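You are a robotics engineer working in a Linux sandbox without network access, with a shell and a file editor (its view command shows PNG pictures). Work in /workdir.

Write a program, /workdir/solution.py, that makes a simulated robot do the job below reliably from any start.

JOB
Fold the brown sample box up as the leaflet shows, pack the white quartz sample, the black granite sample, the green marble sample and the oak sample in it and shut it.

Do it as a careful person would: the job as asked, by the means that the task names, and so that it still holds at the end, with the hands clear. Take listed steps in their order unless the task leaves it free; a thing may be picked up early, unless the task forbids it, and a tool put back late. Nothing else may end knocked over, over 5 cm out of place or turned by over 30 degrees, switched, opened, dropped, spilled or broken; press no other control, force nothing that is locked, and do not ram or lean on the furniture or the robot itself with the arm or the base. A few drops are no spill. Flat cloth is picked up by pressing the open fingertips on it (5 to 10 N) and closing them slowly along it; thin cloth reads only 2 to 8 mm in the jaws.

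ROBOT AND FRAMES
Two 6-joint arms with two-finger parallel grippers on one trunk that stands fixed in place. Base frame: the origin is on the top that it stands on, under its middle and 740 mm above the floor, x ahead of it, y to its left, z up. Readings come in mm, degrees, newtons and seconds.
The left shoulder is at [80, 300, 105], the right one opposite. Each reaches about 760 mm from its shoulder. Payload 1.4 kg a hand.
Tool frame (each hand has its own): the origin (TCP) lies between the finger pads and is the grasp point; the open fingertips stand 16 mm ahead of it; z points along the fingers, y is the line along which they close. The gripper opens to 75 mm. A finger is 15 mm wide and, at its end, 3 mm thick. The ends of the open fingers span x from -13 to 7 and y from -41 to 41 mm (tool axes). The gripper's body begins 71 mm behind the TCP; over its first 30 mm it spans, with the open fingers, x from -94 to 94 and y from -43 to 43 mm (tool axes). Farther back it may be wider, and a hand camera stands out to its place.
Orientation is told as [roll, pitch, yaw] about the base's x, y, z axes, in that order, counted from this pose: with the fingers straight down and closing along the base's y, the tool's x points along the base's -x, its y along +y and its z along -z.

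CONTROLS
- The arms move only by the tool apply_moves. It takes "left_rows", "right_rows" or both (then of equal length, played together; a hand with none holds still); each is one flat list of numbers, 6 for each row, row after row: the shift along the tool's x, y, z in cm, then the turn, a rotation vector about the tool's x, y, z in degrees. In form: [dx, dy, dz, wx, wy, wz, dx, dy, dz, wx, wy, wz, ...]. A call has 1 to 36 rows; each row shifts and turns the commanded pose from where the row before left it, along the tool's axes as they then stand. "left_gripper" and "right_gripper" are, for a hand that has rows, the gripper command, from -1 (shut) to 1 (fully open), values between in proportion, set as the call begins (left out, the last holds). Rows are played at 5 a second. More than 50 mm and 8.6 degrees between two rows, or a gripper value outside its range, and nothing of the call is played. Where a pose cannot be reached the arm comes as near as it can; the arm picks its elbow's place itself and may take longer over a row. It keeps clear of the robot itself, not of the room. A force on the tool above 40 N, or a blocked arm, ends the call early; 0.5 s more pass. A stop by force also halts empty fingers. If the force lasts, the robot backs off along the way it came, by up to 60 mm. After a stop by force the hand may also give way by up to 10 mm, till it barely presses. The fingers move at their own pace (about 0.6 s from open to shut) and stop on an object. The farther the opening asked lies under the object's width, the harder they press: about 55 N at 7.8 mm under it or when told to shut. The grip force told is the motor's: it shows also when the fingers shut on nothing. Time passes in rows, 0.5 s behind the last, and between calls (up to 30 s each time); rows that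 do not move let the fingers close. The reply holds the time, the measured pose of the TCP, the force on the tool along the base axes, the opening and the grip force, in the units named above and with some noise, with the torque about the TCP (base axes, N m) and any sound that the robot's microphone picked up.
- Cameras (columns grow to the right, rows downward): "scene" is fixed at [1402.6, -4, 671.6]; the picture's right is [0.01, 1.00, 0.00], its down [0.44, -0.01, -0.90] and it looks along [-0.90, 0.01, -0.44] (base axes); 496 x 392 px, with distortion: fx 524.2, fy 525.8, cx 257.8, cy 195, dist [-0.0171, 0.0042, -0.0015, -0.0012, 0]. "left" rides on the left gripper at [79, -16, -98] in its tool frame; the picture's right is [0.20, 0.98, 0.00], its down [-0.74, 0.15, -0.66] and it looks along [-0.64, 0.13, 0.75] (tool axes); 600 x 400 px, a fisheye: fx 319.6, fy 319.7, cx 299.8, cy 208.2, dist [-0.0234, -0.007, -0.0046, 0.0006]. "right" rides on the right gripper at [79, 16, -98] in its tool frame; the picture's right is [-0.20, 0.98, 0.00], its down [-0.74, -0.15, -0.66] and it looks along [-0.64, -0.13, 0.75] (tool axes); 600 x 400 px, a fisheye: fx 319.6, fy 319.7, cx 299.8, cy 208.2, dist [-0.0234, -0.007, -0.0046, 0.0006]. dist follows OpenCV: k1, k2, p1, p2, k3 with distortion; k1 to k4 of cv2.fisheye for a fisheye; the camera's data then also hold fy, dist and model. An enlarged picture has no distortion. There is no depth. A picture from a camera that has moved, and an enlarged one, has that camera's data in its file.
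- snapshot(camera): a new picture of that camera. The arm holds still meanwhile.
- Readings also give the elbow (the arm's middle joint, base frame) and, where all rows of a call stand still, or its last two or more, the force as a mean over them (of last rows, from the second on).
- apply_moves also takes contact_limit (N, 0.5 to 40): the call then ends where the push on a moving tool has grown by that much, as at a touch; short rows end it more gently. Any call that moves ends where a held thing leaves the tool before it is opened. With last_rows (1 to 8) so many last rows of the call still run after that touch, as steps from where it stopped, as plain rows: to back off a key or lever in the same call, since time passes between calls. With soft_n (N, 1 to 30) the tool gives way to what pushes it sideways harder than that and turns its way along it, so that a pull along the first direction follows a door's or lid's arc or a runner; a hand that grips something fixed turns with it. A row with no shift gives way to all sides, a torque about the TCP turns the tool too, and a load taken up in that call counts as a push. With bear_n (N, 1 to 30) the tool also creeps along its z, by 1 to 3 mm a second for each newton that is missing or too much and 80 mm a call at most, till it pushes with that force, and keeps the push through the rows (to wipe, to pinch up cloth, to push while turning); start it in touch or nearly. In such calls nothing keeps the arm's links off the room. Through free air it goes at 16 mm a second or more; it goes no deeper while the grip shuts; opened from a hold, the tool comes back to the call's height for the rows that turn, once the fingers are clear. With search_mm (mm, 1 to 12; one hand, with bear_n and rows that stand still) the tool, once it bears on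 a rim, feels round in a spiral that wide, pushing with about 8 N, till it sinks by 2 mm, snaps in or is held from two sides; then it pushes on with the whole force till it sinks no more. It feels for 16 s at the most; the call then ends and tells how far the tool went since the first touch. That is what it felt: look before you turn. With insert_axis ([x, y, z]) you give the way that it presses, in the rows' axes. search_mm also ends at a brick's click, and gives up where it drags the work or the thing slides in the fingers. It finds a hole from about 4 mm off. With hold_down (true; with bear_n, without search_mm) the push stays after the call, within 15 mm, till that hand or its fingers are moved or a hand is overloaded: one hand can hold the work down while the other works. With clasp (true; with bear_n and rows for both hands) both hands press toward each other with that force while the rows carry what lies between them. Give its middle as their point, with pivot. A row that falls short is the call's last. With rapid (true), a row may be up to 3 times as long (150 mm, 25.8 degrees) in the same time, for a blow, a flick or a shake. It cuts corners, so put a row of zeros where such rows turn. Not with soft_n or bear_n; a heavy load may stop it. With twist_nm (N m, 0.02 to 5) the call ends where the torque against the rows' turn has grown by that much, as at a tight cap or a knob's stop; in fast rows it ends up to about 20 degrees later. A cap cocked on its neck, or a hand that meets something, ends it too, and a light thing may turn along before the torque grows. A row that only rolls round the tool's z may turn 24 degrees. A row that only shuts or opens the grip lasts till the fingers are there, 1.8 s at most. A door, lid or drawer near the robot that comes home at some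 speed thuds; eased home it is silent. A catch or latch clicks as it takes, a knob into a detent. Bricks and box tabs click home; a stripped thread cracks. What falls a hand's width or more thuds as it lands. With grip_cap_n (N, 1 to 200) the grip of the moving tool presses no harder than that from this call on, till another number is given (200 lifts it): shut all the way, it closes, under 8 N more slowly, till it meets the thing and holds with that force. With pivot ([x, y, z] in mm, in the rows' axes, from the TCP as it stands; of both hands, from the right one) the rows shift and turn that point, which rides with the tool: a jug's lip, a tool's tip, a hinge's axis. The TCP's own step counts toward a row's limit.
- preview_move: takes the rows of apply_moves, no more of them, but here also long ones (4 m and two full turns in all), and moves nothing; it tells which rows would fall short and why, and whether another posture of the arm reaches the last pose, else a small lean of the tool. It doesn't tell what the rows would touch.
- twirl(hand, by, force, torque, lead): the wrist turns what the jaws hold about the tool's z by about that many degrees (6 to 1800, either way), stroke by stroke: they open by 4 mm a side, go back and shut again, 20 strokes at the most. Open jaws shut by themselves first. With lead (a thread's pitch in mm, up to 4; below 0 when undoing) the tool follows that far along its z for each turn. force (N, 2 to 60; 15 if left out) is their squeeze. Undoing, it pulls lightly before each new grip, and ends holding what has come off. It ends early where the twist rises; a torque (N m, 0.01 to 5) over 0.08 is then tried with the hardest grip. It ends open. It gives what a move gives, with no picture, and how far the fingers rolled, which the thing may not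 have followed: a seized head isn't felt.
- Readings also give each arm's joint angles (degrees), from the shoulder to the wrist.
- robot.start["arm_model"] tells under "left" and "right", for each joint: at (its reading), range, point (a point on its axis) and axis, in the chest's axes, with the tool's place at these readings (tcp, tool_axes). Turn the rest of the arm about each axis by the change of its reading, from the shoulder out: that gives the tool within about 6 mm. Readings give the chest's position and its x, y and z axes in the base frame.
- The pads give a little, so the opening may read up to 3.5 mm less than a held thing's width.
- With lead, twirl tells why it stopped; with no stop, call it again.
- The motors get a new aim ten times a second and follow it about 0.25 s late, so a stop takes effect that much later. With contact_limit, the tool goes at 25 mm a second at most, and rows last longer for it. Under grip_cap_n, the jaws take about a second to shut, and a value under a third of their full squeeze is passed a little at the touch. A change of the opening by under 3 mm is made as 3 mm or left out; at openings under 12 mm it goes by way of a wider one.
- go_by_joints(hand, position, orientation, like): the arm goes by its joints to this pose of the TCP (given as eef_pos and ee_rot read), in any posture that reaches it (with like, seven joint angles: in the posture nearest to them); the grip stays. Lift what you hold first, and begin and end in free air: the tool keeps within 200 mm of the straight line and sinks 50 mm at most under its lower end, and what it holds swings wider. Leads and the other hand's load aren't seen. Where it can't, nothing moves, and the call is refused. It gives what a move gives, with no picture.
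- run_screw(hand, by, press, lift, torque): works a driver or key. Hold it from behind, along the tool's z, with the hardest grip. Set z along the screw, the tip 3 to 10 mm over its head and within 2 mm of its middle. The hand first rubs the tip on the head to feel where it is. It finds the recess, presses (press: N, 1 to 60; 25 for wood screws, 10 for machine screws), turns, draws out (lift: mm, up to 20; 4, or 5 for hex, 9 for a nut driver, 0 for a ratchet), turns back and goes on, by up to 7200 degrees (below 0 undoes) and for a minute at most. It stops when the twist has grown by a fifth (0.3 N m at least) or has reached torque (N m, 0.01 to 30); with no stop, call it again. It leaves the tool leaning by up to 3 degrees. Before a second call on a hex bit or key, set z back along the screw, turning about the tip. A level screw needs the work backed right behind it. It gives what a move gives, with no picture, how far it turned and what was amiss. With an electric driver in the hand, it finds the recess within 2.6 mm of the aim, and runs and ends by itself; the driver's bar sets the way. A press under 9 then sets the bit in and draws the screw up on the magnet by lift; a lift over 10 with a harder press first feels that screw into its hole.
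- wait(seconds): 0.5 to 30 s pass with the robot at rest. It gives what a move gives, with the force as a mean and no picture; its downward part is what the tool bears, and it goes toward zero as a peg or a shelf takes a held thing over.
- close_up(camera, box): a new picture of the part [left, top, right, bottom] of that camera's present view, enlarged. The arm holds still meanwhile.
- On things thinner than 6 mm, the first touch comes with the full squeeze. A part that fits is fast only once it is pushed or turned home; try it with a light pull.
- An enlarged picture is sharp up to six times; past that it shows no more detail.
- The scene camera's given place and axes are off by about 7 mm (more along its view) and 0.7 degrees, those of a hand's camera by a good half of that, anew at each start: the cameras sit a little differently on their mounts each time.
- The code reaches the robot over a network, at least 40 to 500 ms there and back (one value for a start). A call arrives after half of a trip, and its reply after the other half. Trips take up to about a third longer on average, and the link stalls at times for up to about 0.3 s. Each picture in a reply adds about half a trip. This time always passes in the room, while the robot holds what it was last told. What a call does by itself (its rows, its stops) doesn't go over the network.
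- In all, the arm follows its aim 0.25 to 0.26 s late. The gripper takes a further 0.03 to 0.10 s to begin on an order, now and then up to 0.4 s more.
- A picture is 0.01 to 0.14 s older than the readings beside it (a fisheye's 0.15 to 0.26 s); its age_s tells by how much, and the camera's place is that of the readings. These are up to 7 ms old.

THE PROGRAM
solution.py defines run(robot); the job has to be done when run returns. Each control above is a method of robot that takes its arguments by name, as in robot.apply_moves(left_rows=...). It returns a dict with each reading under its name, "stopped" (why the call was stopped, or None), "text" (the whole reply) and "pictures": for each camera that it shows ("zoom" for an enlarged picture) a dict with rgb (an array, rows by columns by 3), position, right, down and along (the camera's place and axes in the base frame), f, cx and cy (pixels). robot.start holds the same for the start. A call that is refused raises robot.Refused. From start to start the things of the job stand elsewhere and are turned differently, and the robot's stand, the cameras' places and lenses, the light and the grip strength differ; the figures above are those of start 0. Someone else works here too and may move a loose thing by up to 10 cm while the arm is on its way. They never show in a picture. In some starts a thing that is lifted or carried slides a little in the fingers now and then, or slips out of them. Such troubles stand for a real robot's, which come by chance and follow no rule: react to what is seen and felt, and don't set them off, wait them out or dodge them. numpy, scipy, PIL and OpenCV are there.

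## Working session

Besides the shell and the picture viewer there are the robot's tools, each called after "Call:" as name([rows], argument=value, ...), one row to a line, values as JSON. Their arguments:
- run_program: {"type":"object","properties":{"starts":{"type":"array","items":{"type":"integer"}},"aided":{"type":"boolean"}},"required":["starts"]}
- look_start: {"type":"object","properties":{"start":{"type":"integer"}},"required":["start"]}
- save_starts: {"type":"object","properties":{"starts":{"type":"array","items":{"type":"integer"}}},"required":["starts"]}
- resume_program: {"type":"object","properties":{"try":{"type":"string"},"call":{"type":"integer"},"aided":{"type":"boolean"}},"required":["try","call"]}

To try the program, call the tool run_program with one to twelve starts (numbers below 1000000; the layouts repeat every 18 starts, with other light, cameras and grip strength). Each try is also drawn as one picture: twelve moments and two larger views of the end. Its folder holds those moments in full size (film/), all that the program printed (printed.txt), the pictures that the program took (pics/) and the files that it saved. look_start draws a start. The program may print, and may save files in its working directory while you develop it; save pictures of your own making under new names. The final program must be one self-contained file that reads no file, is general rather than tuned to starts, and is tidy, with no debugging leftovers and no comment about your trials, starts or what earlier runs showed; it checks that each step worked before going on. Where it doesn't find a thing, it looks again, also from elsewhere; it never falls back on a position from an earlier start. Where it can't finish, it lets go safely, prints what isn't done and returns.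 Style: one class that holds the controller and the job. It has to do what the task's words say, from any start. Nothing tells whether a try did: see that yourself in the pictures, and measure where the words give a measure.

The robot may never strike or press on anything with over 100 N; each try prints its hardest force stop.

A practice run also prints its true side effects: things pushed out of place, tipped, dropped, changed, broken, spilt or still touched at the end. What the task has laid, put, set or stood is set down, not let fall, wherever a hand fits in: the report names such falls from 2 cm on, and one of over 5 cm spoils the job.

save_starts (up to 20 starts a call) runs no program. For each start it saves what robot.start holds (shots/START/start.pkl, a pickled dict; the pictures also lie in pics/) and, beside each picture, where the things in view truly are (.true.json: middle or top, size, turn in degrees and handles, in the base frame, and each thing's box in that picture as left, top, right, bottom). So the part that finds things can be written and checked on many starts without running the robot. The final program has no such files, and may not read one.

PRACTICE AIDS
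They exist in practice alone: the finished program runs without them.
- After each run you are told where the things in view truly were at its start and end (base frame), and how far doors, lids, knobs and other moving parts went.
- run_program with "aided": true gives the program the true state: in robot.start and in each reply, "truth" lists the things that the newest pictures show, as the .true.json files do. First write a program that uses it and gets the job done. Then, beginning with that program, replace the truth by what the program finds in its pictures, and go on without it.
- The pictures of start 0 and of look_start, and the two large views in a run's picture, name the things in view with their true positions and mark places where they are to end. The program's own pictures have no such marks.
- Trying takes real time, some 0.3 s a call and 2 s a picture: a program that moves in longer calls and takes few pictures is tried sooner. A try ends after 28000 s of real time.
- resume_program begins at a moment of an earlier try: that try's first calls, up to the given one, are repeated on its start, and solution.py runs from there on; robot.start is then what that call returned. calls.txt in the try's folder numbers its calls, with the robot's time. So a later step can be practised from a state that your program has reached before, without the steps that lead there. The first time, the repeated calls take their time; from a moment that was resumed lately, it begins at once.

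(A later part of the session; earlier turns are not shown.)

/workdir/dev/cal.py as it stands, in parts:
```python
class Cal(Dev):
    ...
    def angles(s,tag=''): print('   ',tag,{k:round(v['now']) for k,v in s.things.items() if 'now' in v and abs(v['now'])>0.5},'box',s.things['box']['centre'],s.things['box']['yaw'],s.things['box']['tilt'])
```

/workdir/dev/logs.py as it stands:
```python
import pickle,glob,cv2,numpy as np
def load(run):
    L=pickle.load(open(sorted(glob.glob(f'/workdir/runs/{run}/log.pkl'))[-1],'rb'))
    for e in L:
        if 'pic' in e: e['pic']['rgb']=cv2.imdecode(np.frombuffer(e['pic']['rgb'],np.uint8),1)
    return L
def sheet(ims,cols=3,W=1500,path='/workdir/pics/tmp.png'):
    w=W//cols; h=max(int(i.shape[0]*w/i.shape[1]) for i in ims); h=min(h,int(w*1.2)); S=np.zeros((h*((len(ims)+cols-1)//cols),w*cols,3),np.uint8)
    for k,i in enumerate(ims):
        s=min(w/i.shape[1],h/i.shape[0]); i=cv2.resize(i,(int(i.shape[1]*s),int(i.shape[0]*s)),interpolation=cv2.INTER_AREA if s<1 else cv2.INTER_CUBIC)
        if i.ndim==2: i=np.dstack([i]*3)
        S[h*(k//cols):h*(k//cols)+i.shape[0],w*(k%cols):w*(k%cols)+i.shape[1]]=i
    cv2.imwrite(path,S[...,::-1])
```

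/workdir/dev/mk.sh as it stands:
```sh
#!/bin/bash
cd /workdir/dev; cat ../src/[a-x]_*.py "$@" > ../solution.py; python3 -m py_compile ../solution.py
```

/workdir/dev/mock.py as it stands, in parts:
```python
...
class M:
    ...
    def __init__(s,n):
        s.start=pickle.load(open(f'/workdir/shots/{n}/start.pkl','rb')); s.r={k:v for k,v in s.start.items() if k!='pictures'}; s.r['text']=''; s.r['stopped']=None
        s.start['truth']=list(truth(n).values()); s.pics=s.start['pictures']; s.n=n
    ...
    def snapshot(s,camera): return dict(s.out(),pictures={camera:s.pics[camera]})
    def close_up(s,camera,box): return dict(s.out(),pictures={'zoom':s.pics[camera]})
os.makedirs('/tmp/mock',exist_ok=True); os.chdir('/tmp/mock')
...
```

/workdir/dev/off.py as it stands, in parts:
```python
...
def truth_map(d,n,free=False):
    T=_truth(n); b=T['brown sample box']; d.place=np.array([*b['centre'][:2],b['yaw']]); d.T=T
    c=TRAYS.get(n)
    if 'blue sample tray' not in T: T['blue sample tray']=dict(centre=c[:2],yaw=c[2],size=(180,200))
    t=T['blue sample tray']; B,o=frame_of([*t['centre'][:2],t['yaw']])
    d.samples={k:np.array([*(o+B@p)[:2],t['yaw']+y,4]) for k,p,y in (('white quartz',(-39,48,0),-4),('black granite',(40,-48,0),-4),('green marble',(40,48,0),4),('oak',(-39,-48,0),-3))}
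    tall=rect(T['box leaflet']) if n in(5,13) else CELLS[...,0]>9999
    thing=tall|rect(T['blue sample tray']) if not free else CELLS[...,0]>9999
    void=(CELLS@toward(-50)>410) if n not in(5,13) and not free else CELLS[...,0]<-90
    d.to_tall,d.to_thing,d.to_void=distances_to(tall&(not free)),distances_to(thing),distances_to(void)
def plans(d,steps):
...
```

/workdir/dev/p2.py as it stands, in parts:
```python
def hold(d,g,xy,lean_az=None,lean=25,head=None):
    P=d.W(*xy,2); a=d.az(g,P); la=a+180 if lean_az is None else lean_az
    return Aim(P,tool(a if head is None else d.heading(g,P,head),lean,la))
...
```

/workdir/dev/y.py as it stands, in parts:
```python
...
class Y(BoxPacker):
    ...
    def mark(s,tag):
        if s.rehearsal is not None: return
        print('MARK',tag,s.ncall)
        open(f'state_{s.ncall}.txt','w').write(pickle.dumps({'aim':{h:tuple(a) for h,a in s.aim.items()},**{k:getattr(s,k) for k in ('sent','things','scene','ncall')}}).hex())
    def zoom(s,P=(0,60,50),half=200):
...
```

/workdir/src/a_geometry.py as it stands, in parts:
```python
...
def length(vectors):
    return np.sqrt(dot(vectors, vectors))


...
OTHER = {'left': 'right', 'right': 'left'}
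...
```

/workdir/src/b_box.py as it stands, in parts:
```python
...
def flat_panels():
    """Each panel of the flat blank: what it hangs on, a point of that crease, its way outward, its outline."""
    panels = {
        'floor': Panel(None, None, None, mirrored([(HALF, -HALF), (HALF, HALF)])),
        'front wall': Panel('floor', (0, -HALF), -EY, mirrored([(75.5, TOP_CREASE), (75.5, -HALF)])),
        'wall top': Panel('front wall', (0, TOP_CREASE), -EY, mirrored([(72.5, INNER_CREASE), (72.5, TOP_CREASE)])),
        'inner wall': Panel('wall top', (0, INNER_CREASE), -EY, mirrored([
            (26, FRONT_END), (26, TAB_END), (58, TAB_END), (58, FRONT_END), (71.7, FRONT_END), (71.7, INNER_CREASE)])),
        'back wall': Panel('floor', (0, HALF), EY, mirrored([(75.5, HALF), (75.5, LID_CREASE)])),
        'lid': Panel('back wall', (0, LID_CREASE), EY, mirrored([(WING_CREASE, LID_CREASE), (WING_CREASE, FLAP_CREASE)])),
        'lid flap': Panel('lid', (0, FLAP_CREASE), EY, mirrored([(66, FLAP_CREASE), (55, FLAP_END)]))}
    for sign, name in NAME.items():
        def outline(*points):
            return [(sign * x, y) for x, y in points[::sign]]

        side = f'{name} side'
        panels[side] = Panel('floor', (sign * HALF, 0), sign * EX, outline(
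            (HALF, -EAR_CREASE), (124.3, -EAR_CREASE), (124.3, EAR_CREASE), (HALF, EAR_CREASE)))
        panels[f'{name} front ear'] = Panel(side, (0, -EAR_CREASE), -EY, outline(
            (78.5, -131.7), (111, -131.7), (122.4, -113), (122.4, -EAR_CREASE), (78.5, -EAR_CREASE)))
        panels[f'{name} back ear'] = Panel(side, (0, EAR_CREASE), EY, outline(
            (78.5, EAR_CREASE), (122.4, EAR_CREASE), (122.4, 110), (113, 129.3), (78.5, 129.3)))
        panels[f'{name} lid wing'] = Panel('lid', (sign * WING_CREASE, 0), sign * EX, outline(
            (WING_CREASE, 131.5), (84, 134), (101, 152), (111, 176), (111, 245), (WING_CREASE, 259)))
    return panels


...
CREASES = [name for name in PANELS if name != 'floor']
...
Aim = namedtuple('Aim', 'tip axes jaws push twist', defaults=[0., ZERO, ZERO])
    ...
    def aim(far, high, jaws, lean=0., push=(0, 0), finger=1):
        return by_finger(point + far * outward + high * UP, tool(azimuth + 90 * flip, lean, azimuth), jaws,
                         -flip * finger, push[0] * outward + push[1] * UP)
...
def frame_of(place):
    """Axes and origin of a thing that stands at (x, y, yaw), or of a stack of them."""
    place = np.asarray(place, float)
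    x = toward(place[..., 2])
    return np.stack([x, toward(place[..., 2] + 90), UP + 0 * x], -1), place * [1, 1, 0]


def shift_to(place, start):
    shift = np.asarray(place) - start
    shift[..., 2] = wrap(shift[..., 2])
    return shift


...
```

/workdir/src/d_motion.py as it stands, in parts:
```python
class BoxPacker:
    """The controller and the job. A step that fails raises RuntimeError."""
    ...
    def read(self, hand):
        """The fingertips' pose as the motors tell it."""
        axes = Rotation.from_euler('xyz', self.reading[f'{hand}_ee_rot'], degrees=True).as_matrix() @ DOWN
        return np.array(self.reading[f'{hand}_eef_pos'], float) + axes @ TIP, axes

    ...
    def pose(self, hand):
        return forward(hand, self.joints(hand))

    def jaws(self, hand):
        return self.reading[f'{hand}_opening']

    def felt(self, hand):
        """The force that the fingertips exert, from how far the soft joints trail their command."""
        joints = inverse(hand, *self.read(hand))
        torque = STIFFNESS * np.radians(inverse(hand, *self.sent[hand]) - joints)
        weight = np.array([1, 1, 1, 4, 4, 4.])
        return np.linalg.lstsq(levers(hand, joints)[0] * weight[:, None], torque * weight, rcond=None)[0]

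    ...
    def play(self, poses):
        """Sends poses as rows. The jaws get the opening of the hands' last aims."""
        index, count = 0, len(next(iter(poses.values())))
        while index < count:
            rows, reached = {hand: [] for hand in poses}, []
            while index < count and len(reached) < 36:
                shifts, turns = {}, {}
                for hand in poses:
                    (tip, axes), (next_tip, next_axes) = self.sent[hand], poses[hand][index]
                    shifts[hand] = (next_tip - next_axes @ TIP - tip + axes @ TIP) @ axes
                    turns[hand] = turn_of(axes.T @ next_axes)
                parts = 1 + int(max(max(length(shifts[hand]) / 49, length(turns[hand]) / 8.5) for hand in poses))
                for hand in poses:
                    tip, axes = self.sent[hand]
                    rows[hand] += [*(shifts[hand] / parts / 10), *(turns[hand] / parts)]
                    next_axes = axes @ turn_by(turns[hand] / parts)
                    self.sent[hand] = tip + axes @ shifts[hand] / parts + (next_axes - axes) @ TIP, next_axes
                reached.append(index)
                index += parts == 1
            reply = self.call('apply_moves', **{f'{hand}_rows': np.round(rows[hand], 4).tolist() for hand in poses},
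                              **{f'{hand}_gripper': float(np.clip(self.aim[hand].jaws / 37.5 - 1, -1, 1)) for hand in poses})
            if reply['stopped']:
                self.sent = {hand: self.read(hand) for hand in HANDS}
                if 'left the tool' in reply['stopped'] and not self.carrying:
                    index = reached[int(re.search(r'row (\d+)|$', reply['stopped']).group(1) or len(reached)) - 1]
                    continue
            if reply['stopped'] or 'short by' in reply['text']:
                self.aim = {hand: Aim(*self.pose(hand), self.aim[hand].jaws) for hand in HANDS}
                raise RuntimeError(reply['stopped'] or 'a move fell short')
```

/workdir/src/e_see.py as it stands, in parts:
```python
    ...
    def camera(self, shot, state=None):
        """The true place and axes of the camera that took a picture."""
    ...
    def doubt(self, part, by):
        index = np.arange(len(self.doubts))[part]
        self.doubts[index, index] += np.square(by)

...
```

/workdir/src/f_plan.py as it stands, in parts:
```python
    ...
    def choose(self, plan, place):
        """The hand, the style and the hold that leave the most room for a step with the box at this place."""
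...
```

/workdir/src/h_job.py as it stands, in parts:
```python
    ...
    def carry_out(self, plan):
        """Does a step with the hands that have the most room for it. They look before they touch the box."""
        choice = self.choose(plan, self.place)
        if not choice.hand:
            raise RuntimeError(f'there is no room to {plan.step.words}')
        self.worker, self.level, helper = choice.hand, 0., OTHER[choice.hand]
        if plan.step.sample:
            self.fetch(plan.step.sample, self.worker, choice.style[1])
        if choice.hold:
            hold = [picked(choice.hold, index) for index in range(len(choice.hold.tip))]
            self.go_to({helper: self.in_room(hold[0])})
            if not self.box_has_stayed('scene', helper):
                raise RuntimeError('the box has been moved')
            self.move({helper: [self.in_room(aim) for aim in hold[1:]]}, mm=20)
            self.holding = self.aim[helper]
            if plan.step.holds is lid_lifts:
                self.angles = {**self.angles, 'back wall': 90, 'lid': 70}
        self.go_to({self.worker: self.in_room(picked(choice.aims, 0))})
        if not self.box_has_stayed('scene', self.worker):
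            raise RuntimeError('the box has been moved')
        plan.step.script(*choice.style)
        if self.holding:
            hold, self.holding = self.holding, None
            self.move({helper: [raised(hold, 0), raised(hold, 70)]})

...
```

```bash
cd /workdir; cat > dev/z.py <<'EOF'

# ---- development only
import pickle,zlib,base64,time,traceback,os
STATE=None; OVERRIDE=True; VERBOSE=True; STOP_AT=None; MOCK=False
np.set_printoptions(precision=1,suppress=True,linewidth=220)
def AB(k): return ''.join(w[0] for w in k.split()).upper() if k not in('lid','lid flap') else k[-4:].strip()
def FM(v): return ','.join(f'{x:.0f}' for x in v)
class Z(BoxPacker):
    def __init__(s,robot):
        BoxPacker.__init__(s,robot); s.things={}; s.ncall=0; s.log=[]; s.tag='start'; s.fresh={}; s.resumed=False; s.shown={}
        if STATE:
            st=pickle.loads(zlib.decompress(base64.b64decode(STATE))); s.__dict__.update(st); s.resumed=True
            s.aim={h:Aim(*a) for h,a in s.aim.items()}; s.lenses={k:Shot(*v) for k,v in s.lenses.items()}
            for k in ('to_thing','to_tall','to_void'): setattr(s,k,getattr(s,k).astype(float))
        s.truth(robot.start); s.cpu=time.process_time()
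    def say(s,*a): print(f"[{s.ncall} {s.reading['time_s']:.0f}s]",*a)
    def truth(s,r):
        t=r.get('truth')
        for x in (t['things'] if isinstance(t, dict) else t or []):
            k=x['name'].replace('brown sample box', '').strip() or 'box'; s.things[k]=x; s.fresh[k]=s.ncall
    def call(s,control,**k):
        r=BoxPacker.call(s,control,**k); s.ncall+=1; s.truth(r)
        if r.get('stopped'): s.say('STOPPED',r['stopped'])
        if 'short by' in r['text']: s.say([l for l in r['text'].split('\n') if 'short' in l])
        for l in r['text'].split('\n'):
            if l.startswith('heard'): s.say(l)
        if r.get('pictures'):
            s.log.append(dict(n=s.ncall,tag=s.tag,camera=k['camera'],reading={k:v for k,v in s.reading.items() if k not in('pictures','truth','text')},things=dict(s.things),fresh=dict(s.fresh),
                 state=s.state(),doubts=s.doubts.astype(np.float32),mount=dict(s.mount),samples=dict(s.samples),packed=list(s.packed)))
        return r
    def true_place(s):
        b=s.things.get('box'); return np.array([*b['centre'][:2],b['yaw']],float) if b else s.place
    def true_angles(s): return {k:s.things[k]['now'] if k in s.things else s.angles[k] for k in CREASES}
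    def follow(s,shots):
        if MOCK: return [Fit(50,.5,200,s.state(),None) for _ in shots]
        fits=BoxPacker.follow(s,shots); s.lastfits=' '.join(f'{q.camera[0]}{f.match:.2f}/{f.shown:.0f}' for q,f in zip(shots,fits)); return fits
    def compare(s,tag,creases=CREASES):
        if 'box' not in s.things: return s.say(tag,FM(s.place),getattr(s,'lastfits',''),*[f'{AB(k)} {s.angles[k]:.0f}' for k in creases if creases is not CREASES])
        if MOCK: return
        B,o=frame_of(s.place); e=shift_to(s.place,s.true_place()); T=s.true_angles(); bad=[k for k in CREASES if abs(T[k]-s.angles[k])>10]
        s.say(tag,'at',FM(s.true_place()),'err',FM(e),getattr(s,'lastfits',''),*[f"{AB(k)} {s.angles[k]:.0f}/{T[k]:.0f}" for k in CREASES if k in bad or creases is not CREASES and k in creases])
        if OVERRIDE and s.fresh.get('box',-9)>=s.ncall-3:
            if length(e*[1,1,2])>22: s.say('OVERRIDE place'); s.place=s.true_place(); s.doubt(PLACE,(4,4,2))
            if tag=='inspect':
                if [k for k in bad if k in creases]: s.say('OVERRIDE angles')
                s.angles={**s.angles,**{k:T[k] for k in bad}}
    def track(s,shots): BoxPacker.track(s,shots); s.compare('track')
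    def measure(s,creases,shots):
        if MOCK: return True
        r=BoxPacker.measure(s,creases,shots); s.say('measure',r,len(shots),s.lastfits,*[f'{AB(k)} {s.angles[k]:.0f}' for k in creases]); return r
    def inspect(s,creases):
        s.tag='after '+s.tag.replace('after ',''); BoxPacker.inspect(s,creases); s.compare('inspect',creases)
    def get_ready(s):
        if s.resumed: return
        BoxPacker.get_ready(s); s.compare('found'); s.say('mount',*s.mount.values(),'offs',*s.offset.values())
        s.say(*[f"{k} {FM(v)}"+(f" e{FM(v[:2]-s.things[k+' sample']['centre'][:2])}" if k+' sample' in s.things else '') for k,v in s.samples.items()])
    def find_place(s,plans):
        t=time.process_time(); g=BoxPacker.find_place(s,plans); s.say('goal',FM(g),f'{time.process_time()-t:.0f}s'); return g
    def carry_out(s,plan):
        c=s.choose(plan,s.place); s.tag=plan.step.words
        s.say('DO',plan.step.words,FM(plan.step.script.args[0]) if 'move' in s.tag else '',c.hand,c.style,f'room {c.room:.0f}',f'hold {FM(c.hold.tip[-1])} z{FM(100*c.hold.axes[-1][:,2])}' if c.hold else '')
        BoxPacker.carry_out(s,plan)
    def work(s,*a,**k):
        BoxPacker.work(s,*a,**k)
        if s.rehearsal is None and VERBOSE and not MOCK: s.rep()
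    def rep(s):
        B,o=frame_of(s.place); h=s.worker; T=s.true_angles() if 'box' in s.things else {}
        ch={k:v for k,v in T.items() if abs(v-s.shown.get(k,0))>2}; s.shown.update(ch); e=shift_to(s.true_place(),s.place); e[:2]=(e*[1,1,0]@B)[:2]
        s.say('  ',f"{FM((s.pose(h)[0]-o)@B)} e{FM((s.pose(h)[0]-s.aim[h].tip)@B)} F{FM(s.felt(h)@B)} op{s.jaws(h):.0f}",f"H{FM(s.felt(OTHER[h])@B)}" if s.holding else '','|',*[f'{AB(k)}={v:.0f}' for k,v in ch.items()],'| box',FM(e))
    def save(s):
        d={k:v for k,v in s.__dict__.items() if k not in('robot','reading','log','cpu')}
        d['aim']={h:tuple(a) for h,a in s.aim.items()}; d['lenses']={k:tuple(v._replace(edges=None,soft=None,picture={a:b for a,b in v.picture.items() if a!='rgb'})) for k,v in s.lenses.items()}
        for k in ('to_thing','to_tall','to_void'): d[k]=d[k].round().astype(np.int16)
        d['holding']=None
        open(f'state_{s.ncall}.txt','w').write(base64.b64encode(zlib.compress(pickle.dumps(d))).decode()); pickle.dump(s.log,open('log.pkl','wb'))
    def attempt(s,plan):
        s.save(); s.say('STEP',plan.step.words,f'cpu {time.process_time()-s.cpu:.0f}')
        if STOP_AT and STOP_AT in plan.step.words: raise SystemExit
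        BoxPacker.attempt(s,plan)
def run(robot):
    d=Z(robot)
    try: d.run()
    except SystemExit: pass
    except Exception: traceback.print_exc(file=__import__('sys').stdout)
    d.save(); d.say('END',f'cpu {time.process_time()-d.cpu:.0f}')
EOF
cat > dev/zm.py <<'EOF'
# mock overrides: truth instead of pictures
import sys; sys.path.insert(0,'/workdir/dev')
def _ready(s):
    g={}; exec(open('/workdir/dev/off.py').read(),g); n=s.robot.n
    s.map_table=lambda shots: g['truth_map'](s,n)
    s.find_box=lambda shots: None; s.find_samples=lambda names: []
    s.blocks_in=lambda shot,mid,reach: [(min(s.samples.values(),key=lambda p:length((p-mid)[:2])),np.zeros(4))]
    s.save=lambda: None
    BoxPacker.get_ready(s); s.jaws=lambda h: 45 if s.carrying else s.reading[h+'_opening']
Z.get_ready=_ready
EOF
sed -i "s/np.array(\[\*(o+B@p)\[:2\],t\['yaw'\]+y,4\])/np.array([*(o+B@p)[:2],t['yaw']+y])/" dev/off.py
sed -i "s/def close_up(s,camera,box): return dict(s.out(),pictures={'zoom':s.pics\[camera\]})/def close_up(s,camera,box): return dict(s.out(),pictures={'zoom':s.pics[camera]})/" dev/mock.py
dev/mk.sh z.py zm.py; time OMP_NUM_THREADS=1 python3 dev/mock.py run 6 2>&1 | tail -70
```

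```text
--- start 6
[16 29s] STEP fold the left side up cpu 7
[16 29s] DO fold the left side up  right (1,) room 30 hold 25,0,2 z-44,-44,-79
[42 87s] STEP fold the right side up cpu 11
[42 87s] DO fold the right side up  left (-1,) room 19 hold -25,0,2 z62,-0,-79
[68 146s] STEP fold the left front ear in cpu 15
[68 146s] DO fold the left front ear in  right (-1,) room 40 hold 35,20,2 z-31,-31,-90
[83 181s] STEP fold the left back ear in cpu 20
[83 181s] DO fold the left back ear in  right (-1,) room 6 hold 35,-20,2 z-44,0,-90
[99 219s] STEP fold the right front ear in cpu 24
[99 219s] DO fold the right front ear in  right (-1,) room 31 hold -35,20,2 z-0,-44,-90
[114 256s] STEP fold the right back ear in cpu 29
[114 256s] DO fold the right back ear in  left (-1,) room 22 hold -35,-20,2 z44,44,-79
[130 296s] STEP fold the front wall up cpu 33
[130 296s] DO fold the front wall up  right (1,) room 20 hold 0,25,2 z-0,-62,-79
[155 349s] STEP lock the front wall cpu 38
[155 349s] DO lock the front wall  right (1,) room 19 hold 0,25,2 z-0,-62,-79
[185 412s] STEP fold the back wall up cpu 42
[185 412s] goal 480,40,140 2s
[185 412s] DO move the box 460,20,130 left (1, 20) room 40 
[197 436s] DO move the box 480,40,140 left (1, 20) room 40 
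[209 455s] DO fold the back wall up  left (1, 35) room 20 
[223 492s] STEP bend the left wing cpu 56
[223 492s] DO bend the left wing  right (0,) room 40 hold 0,-40,2 z-21,0,-98
[242 534s] STEP bend the right wing cpu 60
[242 534s] DO bend the right wing  right (0,) room 40 hold 0,-40,2 z-21,0,-98
[261 584s] STEP bend the flap cpu 64
[261 584s] DO bend the flap  right (1, 20) room 29 hold 0,-40,2 z-21,0,-98
[280 636s] STEP set the left wing cpu 69
[280 636s] DO set the left wing  right (180, 0) room 33 hold 40,112,2 z-62,0,-79
[296 672s] STEP set the right wing cpu 73
[296 672s] DO set the right wing  left (90, 25) room 36 hold -40,112,2 z15,-15,-98
[312 708s] STEP pack the white quartz sample cpu 77
[312 708s] DO pack the white quartz sample  right (270, 24) room 40 
[327 738s] STEP pack the black granite sample cpu 81
[327 738s] DO pack the black granite sample  left (270, 24) room 34 
[342 766s] STEP pack the green marble sample cpu 85
[342 766s] DO pack the green marble sample  left (180, 24) room 31 
[357 793s] STEP pack the oak sample cpu 89
[357 793s] DO pack the oak sample  left (180, 12) room 22 
[372 824s] STEP shut the lid cpu 92
[372 824s] DO shut the lid  left (315, -60, 30) room 20 hold 0,-21,87 z-0,-42,-91
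Trying to shut the lid: the right hand does not reach.
[394 872s] STEP shut the lid cpu 98
[394 872s] DO shut the lid  left (315, -60, 30) room 20 hold 0,-21,87 z-0,-42,-91
[411 914s] END cpu 103
time 914
real	1m48.007s
user	1m39.296s
sys	0m4.288s
```

```bash
cd /workdir; sed -i 's/\[raised(hold, 0), raised(hold, 70)\]/[raised(hold, 0), raised(hold, 80 - hold.tip[2])]/' src/h_job.py; dev/mk.sh z.py
```

```text
(no output)
```

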